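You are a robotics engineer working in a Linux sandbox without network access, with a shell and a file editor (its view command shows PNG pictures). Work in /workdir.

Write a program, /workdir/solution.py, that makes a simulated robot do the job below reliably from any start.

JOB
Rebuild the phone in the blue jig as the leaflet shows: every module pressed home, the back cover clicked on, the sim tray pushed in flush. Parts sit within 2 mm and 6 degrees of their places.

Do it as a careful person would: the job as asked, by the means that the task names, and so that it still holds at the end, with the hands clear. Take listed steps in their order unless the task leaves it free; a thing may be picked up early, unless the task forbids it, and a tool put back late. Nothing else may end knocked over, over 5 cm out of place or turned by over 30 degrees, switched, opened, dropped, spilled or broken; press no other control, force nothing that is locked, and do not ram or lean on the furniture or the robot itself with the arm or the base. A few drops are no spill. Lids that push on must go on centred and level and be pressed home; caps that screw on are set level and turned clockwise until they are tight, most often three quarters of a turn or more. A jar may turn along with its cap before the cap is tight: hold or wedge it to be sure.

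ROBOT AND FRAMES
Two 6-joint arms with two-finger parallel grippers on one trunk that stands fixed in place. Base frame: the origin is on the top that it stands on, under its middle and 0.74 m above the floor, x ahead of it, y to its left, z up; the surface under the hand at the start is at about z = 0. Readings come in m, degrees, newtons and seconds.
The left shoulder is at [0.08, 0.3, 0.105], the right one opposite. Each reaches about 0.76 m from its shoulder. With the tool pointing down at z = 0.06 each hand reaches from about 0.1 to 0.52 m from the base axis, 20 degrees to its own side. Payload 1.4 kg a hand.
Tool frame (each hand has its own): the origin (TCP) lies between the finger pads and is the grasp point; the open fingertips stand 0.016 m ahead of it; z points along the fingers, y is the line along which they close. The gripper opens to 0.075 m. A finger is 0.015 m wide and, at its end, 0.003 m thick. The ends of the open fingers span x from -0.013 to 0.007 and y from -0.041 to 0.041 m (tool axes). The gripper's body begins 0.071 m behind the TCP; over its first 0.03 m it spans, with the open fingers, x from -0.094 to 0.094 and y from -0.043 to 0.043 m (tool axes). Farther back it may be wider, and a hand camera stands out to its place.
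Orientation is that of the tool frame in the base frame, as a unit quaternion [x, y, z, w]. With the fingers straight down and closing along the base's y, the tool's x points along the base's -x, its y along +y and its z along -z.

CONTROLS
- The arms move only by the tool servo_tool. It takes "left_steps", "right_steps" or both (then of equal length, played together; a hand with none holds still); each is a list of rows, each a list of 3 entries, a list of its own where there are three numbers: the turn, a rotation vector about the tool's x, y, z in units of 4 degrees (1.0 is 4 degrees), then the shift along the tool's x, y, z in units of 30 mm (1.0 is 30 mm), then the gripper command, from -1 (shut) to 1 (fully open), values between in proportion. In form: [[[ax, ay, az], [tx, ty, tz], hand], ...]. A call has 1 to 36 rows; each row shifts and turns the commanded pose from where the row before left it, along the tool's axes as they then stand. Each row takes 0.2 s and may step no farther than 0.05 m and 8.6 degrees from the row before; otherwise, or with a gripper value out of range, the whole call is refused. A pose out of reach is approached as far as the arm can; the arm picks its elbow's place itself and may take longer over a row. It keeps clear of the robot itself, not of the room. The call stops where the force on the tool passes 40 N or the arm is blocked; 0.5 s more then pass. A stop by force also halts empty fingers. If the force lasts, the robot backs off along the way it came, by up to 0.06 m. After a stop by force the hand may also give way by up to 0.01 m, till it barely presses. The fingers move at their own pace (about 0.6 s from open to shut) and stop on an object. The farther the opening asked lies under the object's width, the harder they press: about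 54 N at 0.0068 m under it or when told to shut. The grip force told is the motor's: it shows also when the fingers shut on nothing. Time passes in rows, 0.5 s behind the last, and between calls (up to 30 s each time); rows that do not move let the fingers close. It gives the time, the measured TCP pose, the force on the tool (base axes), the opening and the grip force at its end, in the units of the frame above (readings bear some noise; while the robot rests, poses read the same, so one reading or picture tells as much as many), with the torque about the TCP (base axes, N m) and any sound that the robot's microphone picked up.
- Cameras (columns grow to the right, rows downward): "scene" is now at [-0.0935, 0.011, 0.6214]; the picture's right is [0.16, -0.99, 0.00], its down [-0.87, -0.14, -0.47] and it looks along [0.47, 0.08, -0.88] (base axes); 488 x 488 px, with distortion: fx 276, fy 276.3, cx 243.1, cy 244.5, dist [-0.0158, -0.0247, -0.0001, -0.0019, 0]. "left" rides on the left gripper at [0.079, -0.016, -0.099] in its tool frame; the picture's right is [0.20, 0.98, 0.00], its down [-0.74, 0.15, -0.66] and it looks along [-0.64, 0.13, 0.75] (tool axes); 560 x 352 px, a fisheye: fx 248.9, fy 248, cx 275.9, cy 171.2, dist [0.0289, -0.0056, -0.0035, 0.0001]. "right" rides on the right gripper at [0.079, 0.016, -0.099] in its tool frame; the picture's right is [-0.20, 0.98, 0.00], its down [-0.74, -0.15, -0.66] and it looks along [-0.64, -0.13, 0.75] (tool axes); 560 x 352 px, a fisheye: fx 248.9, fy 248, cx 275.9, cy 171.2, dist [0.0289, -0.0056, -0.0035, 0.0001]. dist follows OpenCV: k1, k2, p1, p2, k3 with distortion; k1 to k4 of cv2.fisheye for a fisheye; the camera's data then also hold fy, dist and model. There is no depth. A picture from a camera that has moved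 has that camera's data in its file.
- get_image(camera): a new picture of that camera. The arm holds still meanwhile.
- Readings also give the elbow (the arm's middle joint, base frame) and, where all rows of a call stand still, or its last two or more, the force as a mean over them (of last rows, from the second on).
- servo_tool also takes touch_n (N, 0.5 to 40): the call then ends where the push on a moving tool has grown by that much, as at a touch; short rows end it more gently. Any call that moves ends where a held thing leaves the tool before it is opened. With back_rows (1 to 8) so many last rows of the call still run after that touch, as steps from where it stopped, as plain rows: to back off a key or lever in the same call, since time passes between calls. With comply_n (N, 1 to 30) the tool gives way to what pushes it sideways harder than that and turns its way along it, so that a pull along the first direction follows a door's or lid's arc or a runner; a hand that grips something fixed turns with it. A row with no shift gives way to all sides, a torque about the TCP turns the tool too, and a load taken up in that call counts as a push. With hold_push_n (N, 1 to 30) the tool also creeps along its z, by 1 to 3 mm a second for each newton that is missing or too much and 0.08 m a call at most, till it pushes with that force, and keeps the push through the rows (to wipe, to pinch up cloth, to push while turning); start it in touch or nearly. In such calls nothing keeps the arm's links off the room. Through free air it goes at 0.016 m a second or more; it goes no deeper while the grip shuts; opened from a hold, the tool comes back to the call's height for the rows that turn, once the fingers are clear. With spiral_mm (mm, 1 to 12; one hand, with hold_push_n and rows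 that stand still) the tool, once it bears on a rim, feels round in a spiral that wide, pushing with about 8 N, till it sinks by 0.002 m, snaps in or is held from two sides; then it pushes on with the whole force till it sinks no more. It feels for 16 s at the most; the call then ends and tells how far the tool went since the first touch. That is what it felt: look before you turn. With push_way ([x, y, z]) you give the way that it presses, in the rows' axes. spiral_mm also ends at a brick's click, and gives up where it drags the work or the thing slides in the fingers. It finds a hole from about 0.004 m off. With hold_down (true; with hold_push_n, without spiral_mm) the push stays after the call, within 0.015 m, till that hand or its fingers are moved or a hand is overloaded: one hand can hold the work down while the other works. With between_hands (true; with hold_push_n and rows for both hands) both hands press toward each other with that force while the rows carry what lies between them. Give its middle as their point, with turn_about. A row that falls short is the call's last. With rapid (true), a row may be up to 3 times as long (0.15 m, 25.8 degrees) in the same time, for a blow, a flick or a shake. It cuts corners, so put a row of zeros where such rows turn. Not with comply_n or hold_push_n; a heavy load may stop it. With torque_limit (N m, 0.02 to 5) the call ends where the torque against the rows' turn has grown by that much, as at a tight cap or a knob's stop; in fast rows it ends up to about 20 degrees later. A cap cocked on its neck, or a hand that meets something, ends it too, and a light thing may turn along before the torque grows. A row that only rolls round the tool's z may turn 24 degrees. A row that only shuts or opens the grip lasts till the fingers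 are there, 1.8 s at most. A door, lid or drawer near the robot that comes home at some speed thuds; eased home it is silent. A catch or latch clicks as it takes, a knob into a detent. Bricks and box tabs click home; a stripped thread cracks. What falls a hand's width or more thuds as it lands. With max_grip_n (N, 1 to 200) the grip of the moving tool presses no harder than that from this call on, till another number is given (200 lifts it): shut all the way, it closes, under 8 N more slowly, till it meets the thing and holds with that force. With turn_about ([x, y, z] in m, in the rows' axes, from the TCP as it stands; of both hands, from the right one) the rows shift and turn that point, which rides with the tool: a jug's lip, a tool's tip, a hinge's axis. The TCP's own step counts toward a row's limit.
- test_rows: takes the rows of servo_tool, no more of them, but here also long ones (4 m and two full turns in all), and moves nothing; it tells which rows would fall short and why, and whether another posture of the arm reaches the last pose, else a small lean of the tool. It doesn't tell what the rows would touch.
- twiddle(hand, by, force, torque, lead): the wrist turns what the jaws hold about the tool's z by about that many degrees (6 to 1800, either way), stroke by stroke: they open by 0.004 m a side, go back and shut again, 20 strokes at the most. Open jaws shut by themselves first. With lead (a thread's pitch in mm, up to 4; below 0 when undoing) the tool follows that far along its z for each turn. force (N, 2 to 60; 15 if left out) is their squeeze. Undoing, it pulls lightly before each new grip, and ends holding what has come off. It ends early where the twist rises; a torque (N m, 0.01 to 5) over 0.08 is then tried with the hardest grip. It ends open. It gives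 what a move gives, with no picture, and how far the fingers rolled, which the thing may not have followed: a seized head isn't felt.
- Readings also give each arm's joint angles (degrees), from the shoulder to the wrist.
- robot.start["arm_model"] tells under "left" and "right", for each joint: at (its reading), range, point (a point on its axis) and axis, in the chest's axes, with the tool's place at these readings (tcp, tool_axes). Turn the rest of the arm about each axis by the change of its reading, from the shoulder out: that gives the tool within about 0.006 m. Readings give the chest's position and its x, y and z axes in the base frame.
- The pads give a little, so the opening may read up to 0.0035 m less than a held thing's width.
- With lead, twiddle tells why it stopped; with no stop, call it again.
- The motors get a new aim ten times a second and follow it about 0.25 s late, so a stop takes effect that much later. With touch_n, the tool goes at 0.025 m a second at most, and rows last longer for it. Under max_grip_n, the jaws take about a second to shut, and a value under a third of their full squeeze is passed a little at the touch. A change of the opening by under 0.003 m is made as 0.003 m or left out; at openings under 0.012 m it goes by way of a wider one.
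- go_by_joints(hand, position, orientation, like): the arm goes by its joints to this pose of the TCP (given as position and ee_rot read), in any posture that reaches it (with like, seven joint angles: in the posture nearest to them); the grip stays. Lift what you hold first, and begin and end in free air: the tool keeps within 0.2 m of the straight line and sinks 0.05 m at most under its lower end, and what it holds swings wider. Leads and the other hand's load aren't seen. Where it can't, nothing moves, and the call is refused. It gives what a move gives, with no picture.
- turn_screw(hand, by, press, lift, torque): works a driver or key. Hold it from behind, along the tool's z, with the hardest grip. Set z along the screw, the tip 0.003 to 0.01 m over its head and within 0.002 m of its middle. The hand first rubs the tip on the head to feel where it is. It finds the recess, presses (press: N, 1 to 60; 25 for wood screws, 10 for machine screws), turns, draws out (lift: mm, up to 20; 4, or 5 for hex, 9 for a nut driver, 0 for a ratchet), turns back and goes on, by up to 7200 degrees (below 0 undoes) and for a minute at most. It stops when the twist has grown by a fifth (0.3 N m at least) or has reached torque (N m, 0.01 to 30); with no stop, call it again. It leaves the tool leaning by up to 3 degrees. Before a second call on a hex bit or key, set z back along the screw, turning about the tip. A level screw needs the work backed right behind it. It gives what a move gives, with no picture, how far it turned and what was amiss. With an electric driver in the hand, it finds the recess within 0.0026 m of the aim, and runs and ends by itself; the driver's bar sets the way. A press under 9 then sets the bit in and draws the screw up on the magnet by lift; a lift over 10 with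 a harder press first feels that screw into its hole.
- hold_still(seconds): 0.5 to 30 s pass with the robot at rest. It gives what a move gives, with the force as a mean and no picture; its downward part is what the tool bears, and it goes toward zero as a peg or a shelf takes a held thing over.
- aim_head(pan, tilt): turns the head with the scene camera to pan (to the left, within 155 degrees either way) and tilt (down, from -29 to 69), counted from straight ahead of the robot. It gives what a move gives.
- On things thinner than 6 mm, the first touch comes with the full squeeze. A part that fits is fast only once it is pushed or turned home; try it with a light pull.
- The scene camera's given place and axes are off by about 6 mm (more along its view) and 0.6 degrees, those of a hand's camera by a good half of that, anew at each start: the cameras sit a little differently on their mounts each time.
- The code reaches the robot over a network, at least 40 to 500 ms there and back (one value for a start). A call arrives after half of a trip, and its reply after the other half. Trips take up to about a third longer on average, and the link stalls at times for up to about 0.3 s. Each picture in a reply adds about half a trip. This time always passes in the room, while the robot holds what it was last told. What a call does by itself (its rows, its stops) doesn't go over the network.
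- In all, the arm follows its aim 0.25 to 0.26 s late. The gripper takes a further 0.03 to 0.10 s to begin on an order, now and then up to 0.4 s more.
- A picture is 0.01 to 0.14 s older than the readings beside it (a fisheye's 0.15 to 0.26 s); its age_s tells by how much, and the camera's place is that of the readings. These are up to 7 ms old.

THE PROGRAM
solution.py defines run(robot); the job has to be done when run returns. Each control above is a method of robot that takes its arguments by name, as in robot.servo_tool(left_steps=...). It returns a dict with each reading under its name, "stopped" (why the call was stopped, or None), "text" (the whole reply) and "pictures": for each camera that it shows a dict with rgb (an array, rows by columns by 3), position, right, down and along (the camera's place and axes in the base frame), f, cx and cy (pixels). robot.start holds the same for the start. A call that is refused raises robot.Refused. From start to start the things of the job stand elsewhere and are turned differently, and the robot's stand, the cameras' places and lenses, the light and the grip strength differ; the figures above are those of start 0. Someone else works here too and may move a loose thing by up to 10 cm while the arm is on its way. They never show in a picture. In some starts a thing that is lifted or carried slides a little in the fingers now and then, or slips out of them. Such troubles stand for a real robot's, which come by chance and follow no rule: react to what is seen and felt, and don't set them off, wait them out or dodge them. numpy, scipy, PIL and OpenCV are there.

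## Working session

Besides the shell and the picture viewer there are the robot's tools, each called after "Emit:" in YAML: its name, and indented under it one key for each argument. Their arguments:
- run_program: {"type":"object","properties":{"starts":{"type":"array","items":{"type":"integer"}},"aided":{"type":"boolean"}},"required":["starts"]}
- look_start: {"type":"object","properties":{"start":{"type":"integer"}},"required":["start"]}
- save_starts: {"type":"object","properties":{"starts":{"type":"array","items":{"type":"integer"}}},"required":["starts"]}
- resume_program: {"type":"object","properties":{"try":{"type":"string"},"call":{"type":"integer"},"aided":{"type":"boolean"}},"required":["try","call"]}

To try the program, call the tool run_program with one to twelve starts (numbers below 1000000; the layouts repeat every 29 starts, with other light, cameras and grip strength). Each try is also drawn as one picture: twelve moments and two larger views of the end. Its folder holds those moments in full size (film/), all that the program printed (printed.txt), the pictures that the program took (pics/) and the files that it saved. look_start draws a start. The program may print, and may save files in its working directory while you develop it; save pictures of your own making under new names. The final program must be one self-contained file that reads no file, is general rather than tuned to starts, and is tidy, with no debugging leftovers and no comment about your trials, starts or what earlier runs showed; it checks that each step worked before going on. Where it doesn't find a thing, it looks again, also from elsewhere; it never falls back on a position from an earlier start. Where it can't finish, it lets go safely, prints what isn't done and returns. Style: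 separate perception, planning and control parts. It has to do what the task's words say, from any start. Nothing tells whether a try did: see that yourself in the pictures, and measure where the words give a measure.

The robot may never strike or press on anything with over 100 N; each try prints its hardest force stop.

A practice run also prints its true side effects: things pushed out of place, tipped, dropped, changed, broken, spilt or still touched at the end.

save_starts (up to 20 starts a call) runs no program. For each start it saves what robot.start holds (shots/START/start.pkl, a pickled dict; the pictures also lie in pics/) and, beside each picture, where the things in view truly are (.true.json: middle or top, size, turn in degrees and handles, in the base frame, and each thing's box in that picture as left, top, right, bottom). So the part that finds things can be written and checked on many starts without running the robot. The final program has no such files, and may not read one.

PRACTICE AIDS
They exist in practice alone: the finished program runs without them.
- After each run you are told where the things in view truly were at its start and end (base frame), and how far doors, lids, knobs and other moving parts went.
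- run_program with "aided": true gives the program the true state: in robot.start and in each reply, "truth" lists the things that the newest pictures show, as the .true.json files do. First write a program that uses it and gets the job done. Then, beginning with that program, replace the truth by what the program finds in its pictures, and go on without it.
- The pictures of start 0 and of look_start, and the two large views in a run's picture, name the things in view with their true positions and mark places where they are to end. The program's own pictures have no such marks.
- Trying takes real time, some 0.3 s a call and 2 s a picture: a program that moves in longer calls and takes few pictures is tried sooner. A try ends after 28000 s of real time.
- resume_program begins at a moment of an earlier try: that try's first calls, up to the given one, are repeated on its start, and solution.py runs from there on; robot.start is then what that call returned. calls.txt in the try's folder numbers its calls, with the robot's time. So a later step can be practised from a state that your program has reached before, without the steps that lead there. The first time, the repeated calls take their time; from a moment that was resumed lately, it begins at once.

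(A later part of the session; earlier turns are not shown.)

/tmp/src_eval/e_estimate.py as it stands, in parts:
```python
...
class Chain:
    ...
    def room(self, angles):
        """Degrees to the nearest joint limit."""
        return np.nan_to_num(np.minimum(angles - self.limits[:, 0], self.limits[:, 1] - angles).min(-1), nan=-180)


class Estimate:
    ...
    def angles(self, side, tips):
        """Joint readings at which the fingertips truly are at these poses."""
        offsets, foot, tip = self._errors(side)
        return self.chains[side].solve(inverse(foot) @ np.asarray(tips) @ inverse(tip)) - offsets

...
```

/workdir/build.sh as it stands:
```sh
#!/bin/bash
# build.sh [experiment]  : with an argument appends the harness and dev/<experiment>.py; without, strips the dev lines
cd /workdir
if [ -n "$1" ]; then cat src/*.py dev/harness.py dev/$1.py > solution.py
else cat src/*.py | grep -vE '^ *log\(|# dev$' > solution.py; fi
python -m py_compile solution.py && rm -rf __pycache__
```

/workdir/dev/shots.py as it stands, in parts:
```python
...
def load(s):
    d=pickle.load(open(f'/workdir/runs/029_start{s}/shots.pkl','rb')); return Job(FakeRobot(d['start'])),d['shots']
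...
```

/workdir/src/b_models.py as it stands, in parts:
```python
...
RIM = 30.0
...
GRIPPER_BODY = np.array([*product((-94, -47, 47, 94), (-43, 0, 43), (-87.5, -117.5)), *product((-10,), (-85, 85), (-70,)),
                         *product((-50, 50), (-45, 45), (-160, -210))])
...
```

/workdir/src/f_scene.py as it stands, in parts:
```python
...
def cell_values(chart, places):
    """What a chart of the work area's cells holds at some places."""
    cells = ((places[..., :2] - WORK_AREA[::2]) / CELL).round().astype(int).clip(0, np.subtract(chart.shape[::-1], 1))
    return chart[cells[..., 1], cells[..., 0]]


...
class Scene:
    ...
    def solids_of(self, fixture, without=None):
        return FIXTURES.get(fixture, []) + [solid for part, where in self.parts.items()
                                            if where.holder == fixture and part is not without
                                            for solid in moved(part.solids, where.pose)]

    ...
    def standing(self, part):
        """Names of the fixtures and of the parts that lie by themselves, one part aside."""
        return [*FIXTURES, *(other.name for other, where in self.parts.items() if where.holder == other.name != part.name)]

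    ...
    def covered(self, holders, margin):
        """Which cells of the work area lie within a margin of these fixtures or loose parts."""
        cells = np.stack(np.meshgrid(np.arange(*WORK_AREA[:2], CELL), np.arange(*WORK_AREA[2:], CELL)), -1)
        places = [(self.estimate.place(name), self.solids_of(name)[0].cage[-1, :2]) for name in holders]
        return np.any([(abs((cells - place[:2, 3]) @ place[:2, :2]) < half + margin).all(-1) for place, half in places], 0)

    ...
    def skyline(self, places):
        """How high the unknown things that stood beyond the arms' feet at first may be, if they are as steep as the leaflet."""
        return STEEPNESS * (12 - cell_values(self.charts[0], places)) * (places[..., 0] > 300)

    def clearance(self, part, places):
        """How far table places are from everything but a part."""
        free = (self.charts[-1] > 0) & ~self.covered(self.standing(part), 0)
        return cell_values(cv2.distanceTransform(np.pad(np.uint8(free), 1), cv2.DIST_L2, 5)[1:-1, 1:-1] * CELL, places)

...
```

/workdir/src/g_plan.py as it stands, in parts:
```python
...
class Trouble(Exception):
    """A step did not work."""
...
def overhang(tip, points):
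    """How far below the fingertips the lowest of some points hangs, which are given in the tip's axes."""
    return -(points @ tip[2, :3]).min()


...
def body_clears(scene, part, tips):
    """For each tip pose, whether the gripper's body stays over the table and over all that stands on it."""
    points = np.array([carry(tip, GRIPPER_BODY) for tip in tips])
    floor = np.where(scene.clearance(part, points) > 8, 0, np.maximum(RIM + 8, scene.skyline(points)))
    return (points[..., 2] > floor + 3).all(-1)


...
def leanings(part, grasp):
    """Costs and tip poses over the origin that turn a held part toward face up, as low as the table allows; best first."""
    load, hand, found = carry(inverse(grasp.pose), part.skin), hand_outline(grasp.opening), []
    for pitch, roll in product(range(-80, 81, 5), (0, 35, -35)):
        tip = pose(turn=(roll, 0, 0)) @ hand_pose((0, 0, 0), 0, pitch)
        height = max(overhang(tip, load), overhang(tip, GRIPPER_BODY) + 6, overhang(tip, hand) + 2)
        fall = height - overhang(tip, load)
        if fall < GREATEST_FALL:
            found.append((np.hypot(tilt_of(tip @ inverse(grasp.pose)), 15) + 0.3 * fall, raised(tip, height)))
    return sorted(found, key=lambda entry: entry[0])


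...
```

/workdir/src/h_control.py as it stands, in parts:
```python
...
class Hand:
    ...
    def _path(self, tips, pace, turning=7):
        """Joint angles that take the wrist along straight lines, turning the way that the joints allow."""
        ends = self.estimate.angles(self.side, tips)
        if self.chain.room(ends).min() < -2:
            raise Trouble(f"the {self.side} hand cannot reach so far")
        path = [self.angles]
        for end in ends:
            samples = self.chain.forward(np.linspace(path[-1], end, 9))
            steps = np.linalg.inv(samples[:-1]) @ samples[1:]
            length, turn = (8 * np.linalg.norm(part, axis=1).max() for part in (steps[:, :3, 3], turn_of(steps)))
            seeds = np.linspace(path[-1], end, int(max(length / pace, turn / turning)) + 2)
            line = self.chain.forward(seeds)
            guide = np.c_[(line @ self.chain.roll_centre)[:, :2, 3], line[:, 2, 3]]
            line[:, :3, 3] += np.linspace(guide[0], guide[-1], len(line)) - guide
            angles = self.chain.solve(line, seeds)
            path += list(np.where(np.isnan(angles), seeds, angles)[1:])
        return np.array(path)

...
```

```bash
cd /workdir; grep -E "END|NONE|TROUBLE" runs/034_start6/log.txt; grep -v DOWN runs/034_start6/log.txt | tail -n 8 | cut -c1-330; grep DOWN runs/034_start6/log.txt | tail -n 12; python - <<'E'
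import pickle
d=pickle.load(open('/workdir/runs/034_start6/rec.pkl','rb'))
for n,k,r in d['rec'][-3:]:
    print(n,len(k.get('right_steps',[])),r['text'][:500] if n=='test_rows' else [l for l in r['text'].split('\n') if 'reach' in l or 'right_joint' in l or 'right_pos' in l or 'joints' in l])
E
```

```text
END 50 0 bound 16 fingers 4 got 7.4
END 65 0 bound 48 fingers 5 got 43.6
END 80 0 bound 77 fingers 6 got 82.3
END -50 0 bound 16 fingers 6 got 29.8
   #38 servo right rows 5  t=184.9 F=[0.6, 0.5, 6.5] op=20.2 gf=0.0 
END -50 0 bound 16 fingers 6 got 29.8
   #39 servo right rows 3  t=186.2 F=[0.8, -0.3, -0.1] op=20.2 gf=0.2 
   #40 test right hand would fall short: row 2, 3 (row 2: joint 4 at its end (1 is at the shoulder); short by 0.04 m and 28.0 degrees; another posture of the arm 
   #41 test every row is in reach
   #42 servo right rows 4  t=218.1 F=[1.0, -0.9, -0.4] op=20.2 gf=0.0 
   #43 servo right rows 28  t=219.2 F=[0.6, -0.2, 0.1] op=20.2 gf=0.1 NOTE ['right hand out of reach, approached as far as the arm can: row 2 (row 2: joint 4 at its end (1 is at the shoul']
== @43 end
DOWN 65 0 54 55.2 pitch 65.1
DOWN 65 0 50 50.8 pitch 65.1
DOWN 65 0 46 46.9 pitch 65.0
DOWN 65 0 42 44.1 pitch 65.2
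DOWN 65 0 38 43.2 pitch 65.3
DOWN 65 0 34 43.6 pitch 65.6
DOWN 80 0 87 86.8 pitch 79.7
DOWN 80 0 83 84.6 pitch 79.7
DOWN 80 0 79 81.4 pitch 79.8
DOWN 80 0 75 82.3 pitch 80.1
DOWN -50 0 26 29.5 pitch -50.0
DOWN -50 0 22 29.8 pitch -50.2
test_rows 7 every row is in reach
servo_tool 4 ['right_position: [0.2857, -0.3888, 0.1032]', 'right_joint angles: [8.6, 23.6, 0.0, 106.5, 86.7, 126.8, -38.5]', "right joints allow a turn about the tool's z of: [40.0, -40.0]"]
servo_tool 28 ['right_position: [0.2833, -0.3816, 0.1013]', 'right_joint angles: [7.7, 23.9, 0.0, 104.2, 87.7, 122.8, -34.6]', 'right hand out of reach, approached as far as the arm can: row 2 (row 2: joint 4 at its end (1 is at the shoulder); short by 0.009 m and 7.0 degrees)', "right joints allow a turn about the tool's z of: [20.0, -30.0]"]
```

```bash
cd /workdir; python - <<'E'
p='src/h_control.py'; s=open(p).read()
s=s.replace('''        """Joint angles that take the wrist along straight lines, turning the way that the joints allow."""
        ends = self.estimate.angles(self.side, tips)
        if self.chain.room(ends).min() < -2:
            raise Trouble(f"the {self.side} hand cannot reach so far")
        path = [self.angles]
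        for end in ends:
''','''        """Joint angles that take the wrist along straight lines, as far as the joints' limits allow."""
        ends, limits = self.estimate.angles(self.side, tips), (self.chain.limits + (1.5, -1.5)).T
        if self.chain.room(ends).min() < -10:
            raise Trouble(f"the {self.side} hand cannot reach so far")
        path = [self.angles]
        for end in ends.clip(*limits):
''').replace("path += list(np.where(np.isnan(angles), seeds, angles)[1:])","path += list(np.where(np.isnan(angles), seeds, angles).clip(*limits)[1:])")
open(p,'w').write(s)
p='src/g_plan.py'; s=open(p).read()
s=s.replace('''    floor = np.where(scene.clearance(part, points) > 8, 0, np.maximum(RIM + 8, scene.skyline(points)))
    return (points[..., 2] > floor + 3).all(-1)
''','''    return (points[..., 2] > scene.ceiling(part, points) + 4).all(-1)
''')
s=s.replace("overhang(tip, GRIPPER_BODY) + 6,","overhang(tip, GRIPPER_BODY) + 7,")
open(p,'w').write(s)
p='src/f_scene.py'; s=open(p).read()
s=s.replace('''    def clearance(self, part, places):''','''    def ceiling(self, part, places):
        """How high anything but a part may be near some places."""
        unknown = np.where(cell_values(self.charts[-1], places) > 6, 0, np.maximum(self.skyline(places), 40))
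        tops = [cell_values(self.covered([name], 10), places) * max(solid.cage[-1, 2] for solid in self.solids_of(name))
                for name in self.standing(part)]
        return np.max([unknown, *tops], 0)

    def clearance(self, part, places):''')
open(p,'w').write(s)
E
cd dev;  OMP_NUM_THREADS=1 python t65.py 033_start16; OMP_NUM_THREADS=1 python t65.py 033_start6
```

```text
port board 180 [370.  75.] left pitch -20 z 2.1 spare 2.5 | tip [ 360. -190.   55.] pitch 65 roll -0 tilt 95 fall 13 0.3s
port board  90 [374. -38.] right pitch -20 z 2.4 spare 9.3 | tip [ 360. -110.   12.] pitch 45 roll -0 tilt 25 fall 14 0.3s
main board 180 [383.   7.] left pitch -20 z 2.1 spare 1.9 | tip [380. 170.  54.] pitch 42 roll -35 tilt 102 fall 22 0.3s
radio shie 180 [388. 158.] left pitch 30 z 3.0 spare 0.8 | tip [400. 290.   5.] pitch -40 roll -0 tilt 110 fall 1 0.5s
radio shie  90 [272. 205.] left pitch 30 z 3.9 spare 10.0 | tip [400. 290.   5.] pitch -35 roll -0 tilt 25 fall 6 0.5s
shield pla 180 [395. 187.] left pitch -30 z 3.0 spare 1.0 | tip [ 360. -190.   34.] pitch 55 roll -0 tilt 95 fall 18 0.2s
earpiece   180 [172. 149.] right pitch 40 z 3.9 spare 3.9 | tip [360. -70.  12.] pitch -45 roll -0 tilt 95 fall 11 0.7s
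earpiece    90 [227. 144.] left pitch 30 z 6.1 spare 4.8 | tip [ 340. -170.   12.] pitch -45 roll -0 tilt 15 fall 11 0.4s
small came 180 [392. 214.] left pitch 30 z 3.0 spare 5.9 | tip [380. 290.  23.] pitch -50 roll -0 tilt 100 fall 22 0.3s
small came  90 [351.  78.] left pitch -40 z 3.9 spare 9.3 | tip [380.  90.  12.] pitch 45 roll -0 tilt 5 fall 12 0.3s
large came 180 [338. 249.] left pitch -20 z 8.1 spare 0.1 | tip [440. -90.  23.] pitch 50 roll -0 tilt 110 fall 20 0.8s
large came  90 [251. 187.] right pitch -30 z 3.7 spare 9.8 | tip [360. -50.  12.] pitch 45 roll -0 tilt 15 fall 12 0.4s
loudspeaker 180.0 [404.99  35.48] NONE
loudspeake  90 [212. 141.] left pitch -20 z 2.7 spare 9.5 | tip [ 440. -130.   12.] pitch 45 roll -0 tilt 25 fall 12 0.3s
vibration  180 [395.  -8.] right pitch 40 z 3.9 spare 3.6 | tip [360. -70.  23.] pitch -50 roll -0 tilt 90 fall 21 0.2s
vibration   90 [210.  83.] left pitch -30 z 3.1 spare 9.3 | tip [360.  70.  12.] pitch 45 roll -0 tilt 15 fall 12 0.3s
battery    180 [346. 152.] left pitch 30 z 5.7 spare 1.3 | tip [ 360. -190.   55.] pitch -65 roll -0 tilt 85 fall 19 0.5s
link strip 180 [416. 112.] left pitch 20 z 2.1 spare 2.8 | tip [ 300. -250.   65.] pitch -70 roll -0 tilt 90 fall 0 0.3s
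link strip  90 [373. -87.] right pitch 0 z 0.0 spare 7.0 | tip [ 400. -150.   18.] pitch -28 roll 35 tilt 55 fall 0 0.3s
back cover 180 [394. -24.] left pitch -30 z 6.7 spare 2.1 | tip [ 400. -150.  114.] pitch 80 roll -0 tilt 70 fall 0 0.4s
sim tray   180 [221. -17.] right pitch -10 z 1.0 spare 0.1 | tip [360. -70.  34.] pitch 55 roll -0 tilt 115 fall 19 0.6s
port board 180 [366.  33.] right pitch -40 z 3.9 spare 2.1 | tip [400. -30.  23.] pitch 50 roll -0 tilt 90 fall 21 0.5s
port board  90 [186. -77.] right pitch 30 z 3.2 spare 9.3 | tip [ 360. -130.   12.] pitch -45 roll -0 tilt 15 fall 14 0.3s
main board 180 [370.   6.] left pitch -30 z 3.0 spare 1.7 | tip [ 380. -110.   55.] pitch 65 roll -0 tilt 85 fall 12 1.0s
radio shie 180 [352.  68.] left pitch -30 z 3.0 spare 0.9 | tip [380. -90.  23.] pitch 50 roll -0 tilt 100 fall 21 0.6s
radio shie  90 [225.  29.] right pitch -30 z 7.9 spare 5.9 | tip [380.  10.  12.] pitch 45 roll -0 tilt 15 fall 12 0.3s
shield pla 180 [193.  38.] right pitch 40 z 3.9 spare 0.9 | tip [420. -50.  34.] pitch -55 roll -0 tilt 85 fall 18 1.2s
earpiece   180 [212.  70.] right pitch -40 z 3.9 spare 3.9 | tip [180.  70.  23.] pitch 50 roll -0 tilt 90 fall 18 0.8s
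earpiece    90 [362. -10.] left pitch 10 z 1.0 spare 8.3 | tip [ 340. -130.   12.] pitch -45 roll -0 tilt 35 fall 13 0.3s
small came 180 [370. 133.] left pitch -30 z 3.9 spare 5.0 | tip [180.  70.  23.] pitch 50 roll -0 tilt 100 fall 22 0.3s
small came  90 [191.  78.] left pitch -20 z 2.4 spare 9.3 | tip [180.  70.  12.] pitch 45 roll -0 tilt 25 fall 13 0.3s
large came 180 [202. 106.] left pitch -40 z 3.9 spare 5.7 | tip [180.  30.  23.] pitch 50 roll -0 tilt 90 fall 21 1.3s
large came  90 [341.  -4.] right pitch -40 z 4.3 spare 9.8 | tip [380.  30.  12.] pitch 45 roll -0 tilt 5 fall 12 0.3s
loudspeake 180 [371.  72.] left pitch 30 z 3.0 spare 4.5 | tip [ 360. -170.   34.] pitch -55 roll -0 tilt 95 fall 19 0.6s
loudspeake  90 [330. -63.] left pitch 20 z 7.8 spare 4.4 | tip [ 360. -170.   23.] pitch -50 roll -0 tilt 20 fall 22 0.3s
vibration  180 [421.  -7.] left pitch 30 z 3.0 spare 3.8 | tip [ 340. -110.   23.] pitch -50 roll -0 tilt 100 fall 21 0.3s
vibration   90 [325.  21.] left pitch 40 z 8.8 spare 4.3 | tip [ 340. -110.   12.] pitch -45 roll -0 tilt 5 fall 12 0.3s
battery    180 [379. -19.] right pitch 40 z 3.9 spare 3.8 | tip [400. -70.  55.] pitch -65 roll -0 tilt 75 fall 19 0.8s
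link strip 180 [324. -35.] right pitch -30 z 3.0 spare 2.6 | tip [400. -10.  75.] pitch 75 roll -0 tilt 75 fall 12 0.4s
link strip  90 [356.  87.] left pitch 0 z 0.0 spare 7.0 | tip [ 400. -190.   18.] pitch -28 roll -35 tilt 55 fall -0 0.4s
back cover 180 [347. 122.] right pitch -40 z 3.9 spare 5.7 | tip [ 380. -270.  107.] pitch 80 roll -0 tilt 60 fall 0 0.5s
sim tray   180 [374. 117.] left pitch -10 z 1.0 spare 0.1 | tip [180.  10.  34.] pitch 55 roll -0 tilt 115 fall 19 0.5s
```

```bash
cd /workdir; ./build.sh exp15
```

```text
(no output)
```

Emit:
run_program:
  starts: [48,63]
  aided: true

```text
start 48: the program ran to its end; ended at 2878 s after 1429 calls; force stops 0; side effects: none; picture: runs/035_start48/film.png
truly, at the start (base frame, m): earpiece middle [0.276, 0.194, 0.017], turned -107.0 degrees; phone battery middle [0.166, -0.158, 0.017], turned -86.0 degrees; loaded sim tray middle [0.213, 0.186, 0.015], turned -107.0 degrees; main board middle [0.184, 0.255, 0.016], turned -107.0 degrees; shield plate middle [0.158, 0.202, 0.015], turned -107.0 degrees; radio shield middle [0.265, 0.158, 0.015], turned -107.0 degrees; large camera middle [0.247, 0.243, 0.018], turned -107.0 degrees; small camera middle [0.287, 0.23, 0.018], turned -107.0 degrees; port board middle [0.172, -0.224, 0.016], turned -86.0 degrees; loudspeaker middle [0.231, -0.22, 0.017], turned -86.0 degrees; link strip middle [0.273, -0.17, 0.017], turned -86.0 degrees; back cover middle [0.332, -0.031, 0.004], turned 31.0 degrees; thumb nut middle [0.378, 0.39, 0.015], turned 90.0 degrees; thumb nut middle [0.318, 0.39, 0.015], turned 90.0 degrees; beeper middle [0.262, 0.394, 0.014], turned -90.0 degrees; coin battery middle [0.232, 0.394, 0.016], turned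 -90.0 degrees
truly, at the end (base frame, m): loaded sim tray middle [0.444, 0.175, 0.001], turned 2.0 degrees; shield plate middle [0.204, 0.098, 0.017], turned -90.0 degrees; radio shield middle [0.361, 0.159, 0.002], turned 92.0 degrees; back cover middle [0.218, 0.02, 0.031], turned -90.0 degrees; coin battery middle [0.232, 0.394, 0.016], turned -90.0 degrees; beeper middle [0.262, 0.394, 0.014], turned -90.0 degrees; thumb nut middle [0.318, 0.39, 0.015], turned 90.0 degrees; hard disk middle [0.26, 0.47, 0.056], turned 0.0 degrees; socket clamp middle [0.172, 0.408, 0.016], turned -90.0 degrees; chip rest middle [0.208, 0.44, 0.01], turned -90.0 degrees; flash drive middle [0.224, 0.458, 0.016], turned -90.0 degrees; board rest middle [0.225, 0.212, 0.008], turned -105.0 degrees; thumb nut middle [0.378, 0.39, 0.015], turned 90.0 degrees; module rest middle [0.214, -0.179, 0.007], turned -86.0 degrees; processor middle [0.166, 0.48, 0.017], turned -90.0 degrees; open phone frame middle [0.218, 0.02, 0.026], turned -90.0 degrees
Trouble with the radio shield: injected drop
Trouble with the radio shield: the radio shield does not come to lie face up
Trouble with the radio shield: something is in the left hand's way
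Trouble with the radio shield: the fingers missed the radio shield
Trouble with the shield plate: injected drop
Trouble with the shield plate: no hand can take the shield plate where it lies
Trouble with the shield plate: the shield plate is not where it was
Trouble with the shield plate: no hand can take the shield plate where it lies
Trouble with the large camera: injected drop
Trouble with the large camera: the large camera does not go home
Trouble with the link strip: injected drop
Trouble with the sim tray: injected drop
Trouble with the sim tray: the fingers missed the sim tray
Trouble with the sim tray: no hand can take the sim tray where it lies
Trouble with the sim tray: no hand can take the sim tray where it lies

start 63: the program ran to its end; ended at 1118 s after 724 calls; force stops 0; side effects: none; picture: runs/035_start63/film.png
truly, at the start (base frame, m): earpiece middle [0.372, 0.288, 0.017], turned -108.0 degrees; vibration motor middle [0.249, -0.127, 0.017], turned -70.0 degrees; phone battery middle [0.183, -0.124, 0.017], turned -70.0 degrees; loaded sim tray middle [0.309, 0.281, 0.015], turned -108.0 degrees; main board middle [0.282, 0.35, 0.016], turned -108.0 degrees; shield plate middle [0.255, 0.298, 0.015], turned -108.0 degrees; radio shield middle [0.361, 0.252, 0.015], turned -108.0 degrees; large camera middle [0.344, 0.337, 0.018], turned -108.0 degrees; small camera middle [0.384, 0.324, 0.018], turned -108.0 degrees; port board middle [0.207, -0.185, 0.016], turned -70.0 degrees; loudspeaker middle [0.263, -0.165, 0.017], turned -70.0 degrees; link strip middle [0.29, -0.106, 0.017], turned -70.0 degrees; back cover middle [0.424, 0.022, 0.004], turned 86.0 degrees; board rest middle [0.316, 0.308, 0.008],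 turned -108.0 degrees; thumb nut middle [0.418, 0.44, 0.015], turned 90.0 degrees; beeper middle [0.362, 0.444, 0.014], turned -90.0 degrees
truly, at the end (base frame, m): loaded sim tray middle [0.303, 0.099, 0.025], turned -91.0 degrees; back cover middle [0.318, 0.07, 0.031], turned -90.0 degrees; board rest middle [0.316, 0.308, 0.008], turned -108.0 degrees; socket clamp middle [0.272, 0.458, 0.016], turned -90.0 degrees; coin battery middle [0.332, 0.444, 0.016], turned -90.0 degrees; beeper middle [0.362, 0.444, 0.014], turned -90.0 degrees; chip rest middle [0.308, 0.49, 0.01], turned -90.0 degrees; flash drive middle [0.324, 0.508, 0.016], turned -90.0 degrees; processor middle [0.266, 0.53, 0.017], turned -90.0 degrees; hard disk middle [0.36, 0.52, 0.056], turned 0.0 degrees; module rest middle [0.235, -0.13, 0.007], turned -70.0 degrees; thumb nut middle [0.418, 0.44, 0.015], turned 90.0 degrees; thumb nut middle [0.478, 0.44, 0.015], turned 90.0 degrees; open phone frame middle [0.318, 0.07, 0.026], turned -90.0 degrees; yellow cloth middle [0.274, -0.671, 0.003], its own corners [[0.094, -0.517, 0.003], [0.12, -0.838, 0.003], [0.443, -0.819, 0.003], [0.417, -0.497, 0.003]], 100% lying open; phone leaflet middle [0.588, 0.152, 0.133], turned -91.0 degrees
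Trouble with the large camera: injected drop
Trouble with the loudspeaker: injected drop
Trouble with the back cover: injected drop
```

```bash
cd /workdir && ls && wc -l src/* && cat build.sh && cat dev/exp15.py && ls runs | tail -20
```

```text
build.sh
dev
pics
runs
shots
solution.py
src
start0
   140 src/a_geometry.py
   193 src/b_models.py
   369 src/c_vision.py
   157 src/d_search.py
   143 src/e_estimate.py
   363 src/f_scene.py
   214 src/g_plan.py
   160 src/h_control.py
   479 src/i_job.py
  2218 total
#!/bin/bash
# build.sh [experiment]  : with an argument appends the harness and dev/<experiment>.py; without, strips the dev lines
cd /workdir
if [ -n "$1" ]; then cat src/*.py dev/harness.py dev/$1.py > solution.py
else cat src/*.py | grep -vE '^ *log\(|# dev$' > solution.py; fi
python -m py_compile solution.py && rm -rf __pycache__
def main(robot):
    # the whole job, with about half of the parts dropped once on their way
    job = Job(robot); instrument(job, robot); restored = restore(job, robot)
    rng = np.random.default_rng(int(abs(robot.start['left_position'][2]) * 1e5) + 1)
    to_drop = set() if RESUME else {p for p in LEAFLET_ORDER if rng.random() < DROP_RATE or p.name in ALWAYS}
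    first = LEAFLET_ORDER.index(next(p for p in LEAFLET_ORDER if p.name.startswith(RESUME[2].replace('_', ' ')))) if len(RESUME) > 2 else 0
    last = LEAFLET_ORDER.index(next(p for p in LEAFLET_ORDER if p.name.startswith(RESUME[3].replace('_', ' ')))) if len(RESUME) > 3 else 12
    travel = job.travel
    def faulty(hand, goal, opening=None):
        part = next((p for p in to_drop if job.scene.parts[p].holder == hand.side), None)
        if part is None: return travel(hand, goal, opening)
        to_drop.remove(part)
        hand.move(at_height(hand.tip, TRAVEL_HEIGHT), pace=10)
        if rng.random() < TUMBLE:
            spot = hand.tip; spot[:2, 3] += rng.random() * (goal[:2, 3] - spot[:2, 3]); spot = raised(spot, 30 + 70 * (part is BACK_COVER))
            for tip in [spot @ pose(turn=(0, a, 0)) for a in rng.permutation([-80, 80])]:
                if strain(job.scene, hand.side, [[tip]])[0] < np.inf and hand.can_reach(spot, tip):
                    hand.move(at_height(hand.tip, spot[2, 3]), spot, tip); hand.grip(job.grasp.width + 8); hand.move(spot)
                    log('DROP', part.name, 'tumbled', hand.tip[:3, 3]); raise Trouble('injected drop')
        cmds = hand._lead(hand._path([at_height(goal, TRAVEL_HEIGHT - 5)], 30))[:33]; k = int(rng.integers(1, len(cmds) + 1))
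        rows = hand._rows((cmds + cmds[-1:] * 2)[:k + 2])
        for row in rows[hand.side + '_steps'][k:]: row[2] = min(1, 2 * (job.grasp.width + 8) / 75 - 1)
        reply = robot.servo_tool(**rows); hand._read(reply, hand.angles[0]); hand.slack = np.zeros(6); hand.asked_opening = hand.opening
        log('DROP', part.name, k, len(cmds), hand.tip[:3, 3])
        raise Trouble('injected drop')
    job.travel = faulty
    restored or job.begin()
    for i, part in list(enumerate(LEAFLET_ORDER))[first:last + 1]:
        try:
            if len(RESUME) > 4 and i == first: job.recover(part)
            if part is BACK_COVER and (i > first or not RESUME): job.inspect(LEAFLET_ORDER[:i])
            job.fit_in(part)
            job.mend(LEAFLET_ORDER[:i + 1])
        except (Trouble, robot.Refused) as t:
            log('STOPPED', t); job.retire()
        log('RESULT', part.name, true_of(robot, part.name), true_of(robot, 'phone frame'))
    job.retire()
DROP_RATE = 0.4; ALWAYS = (); TUMBLE = 0.7
ATTEMPTS = 4
031_start69
031_start70
031_start72
031_start73
031_start74
031_start75
031_start76
031_start77
031_start91
032_start1
032_start3
032_start6
032_start7
033_start11
033_start16
033_start17
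033_start6
034_start6
035_start48
035_start63
```

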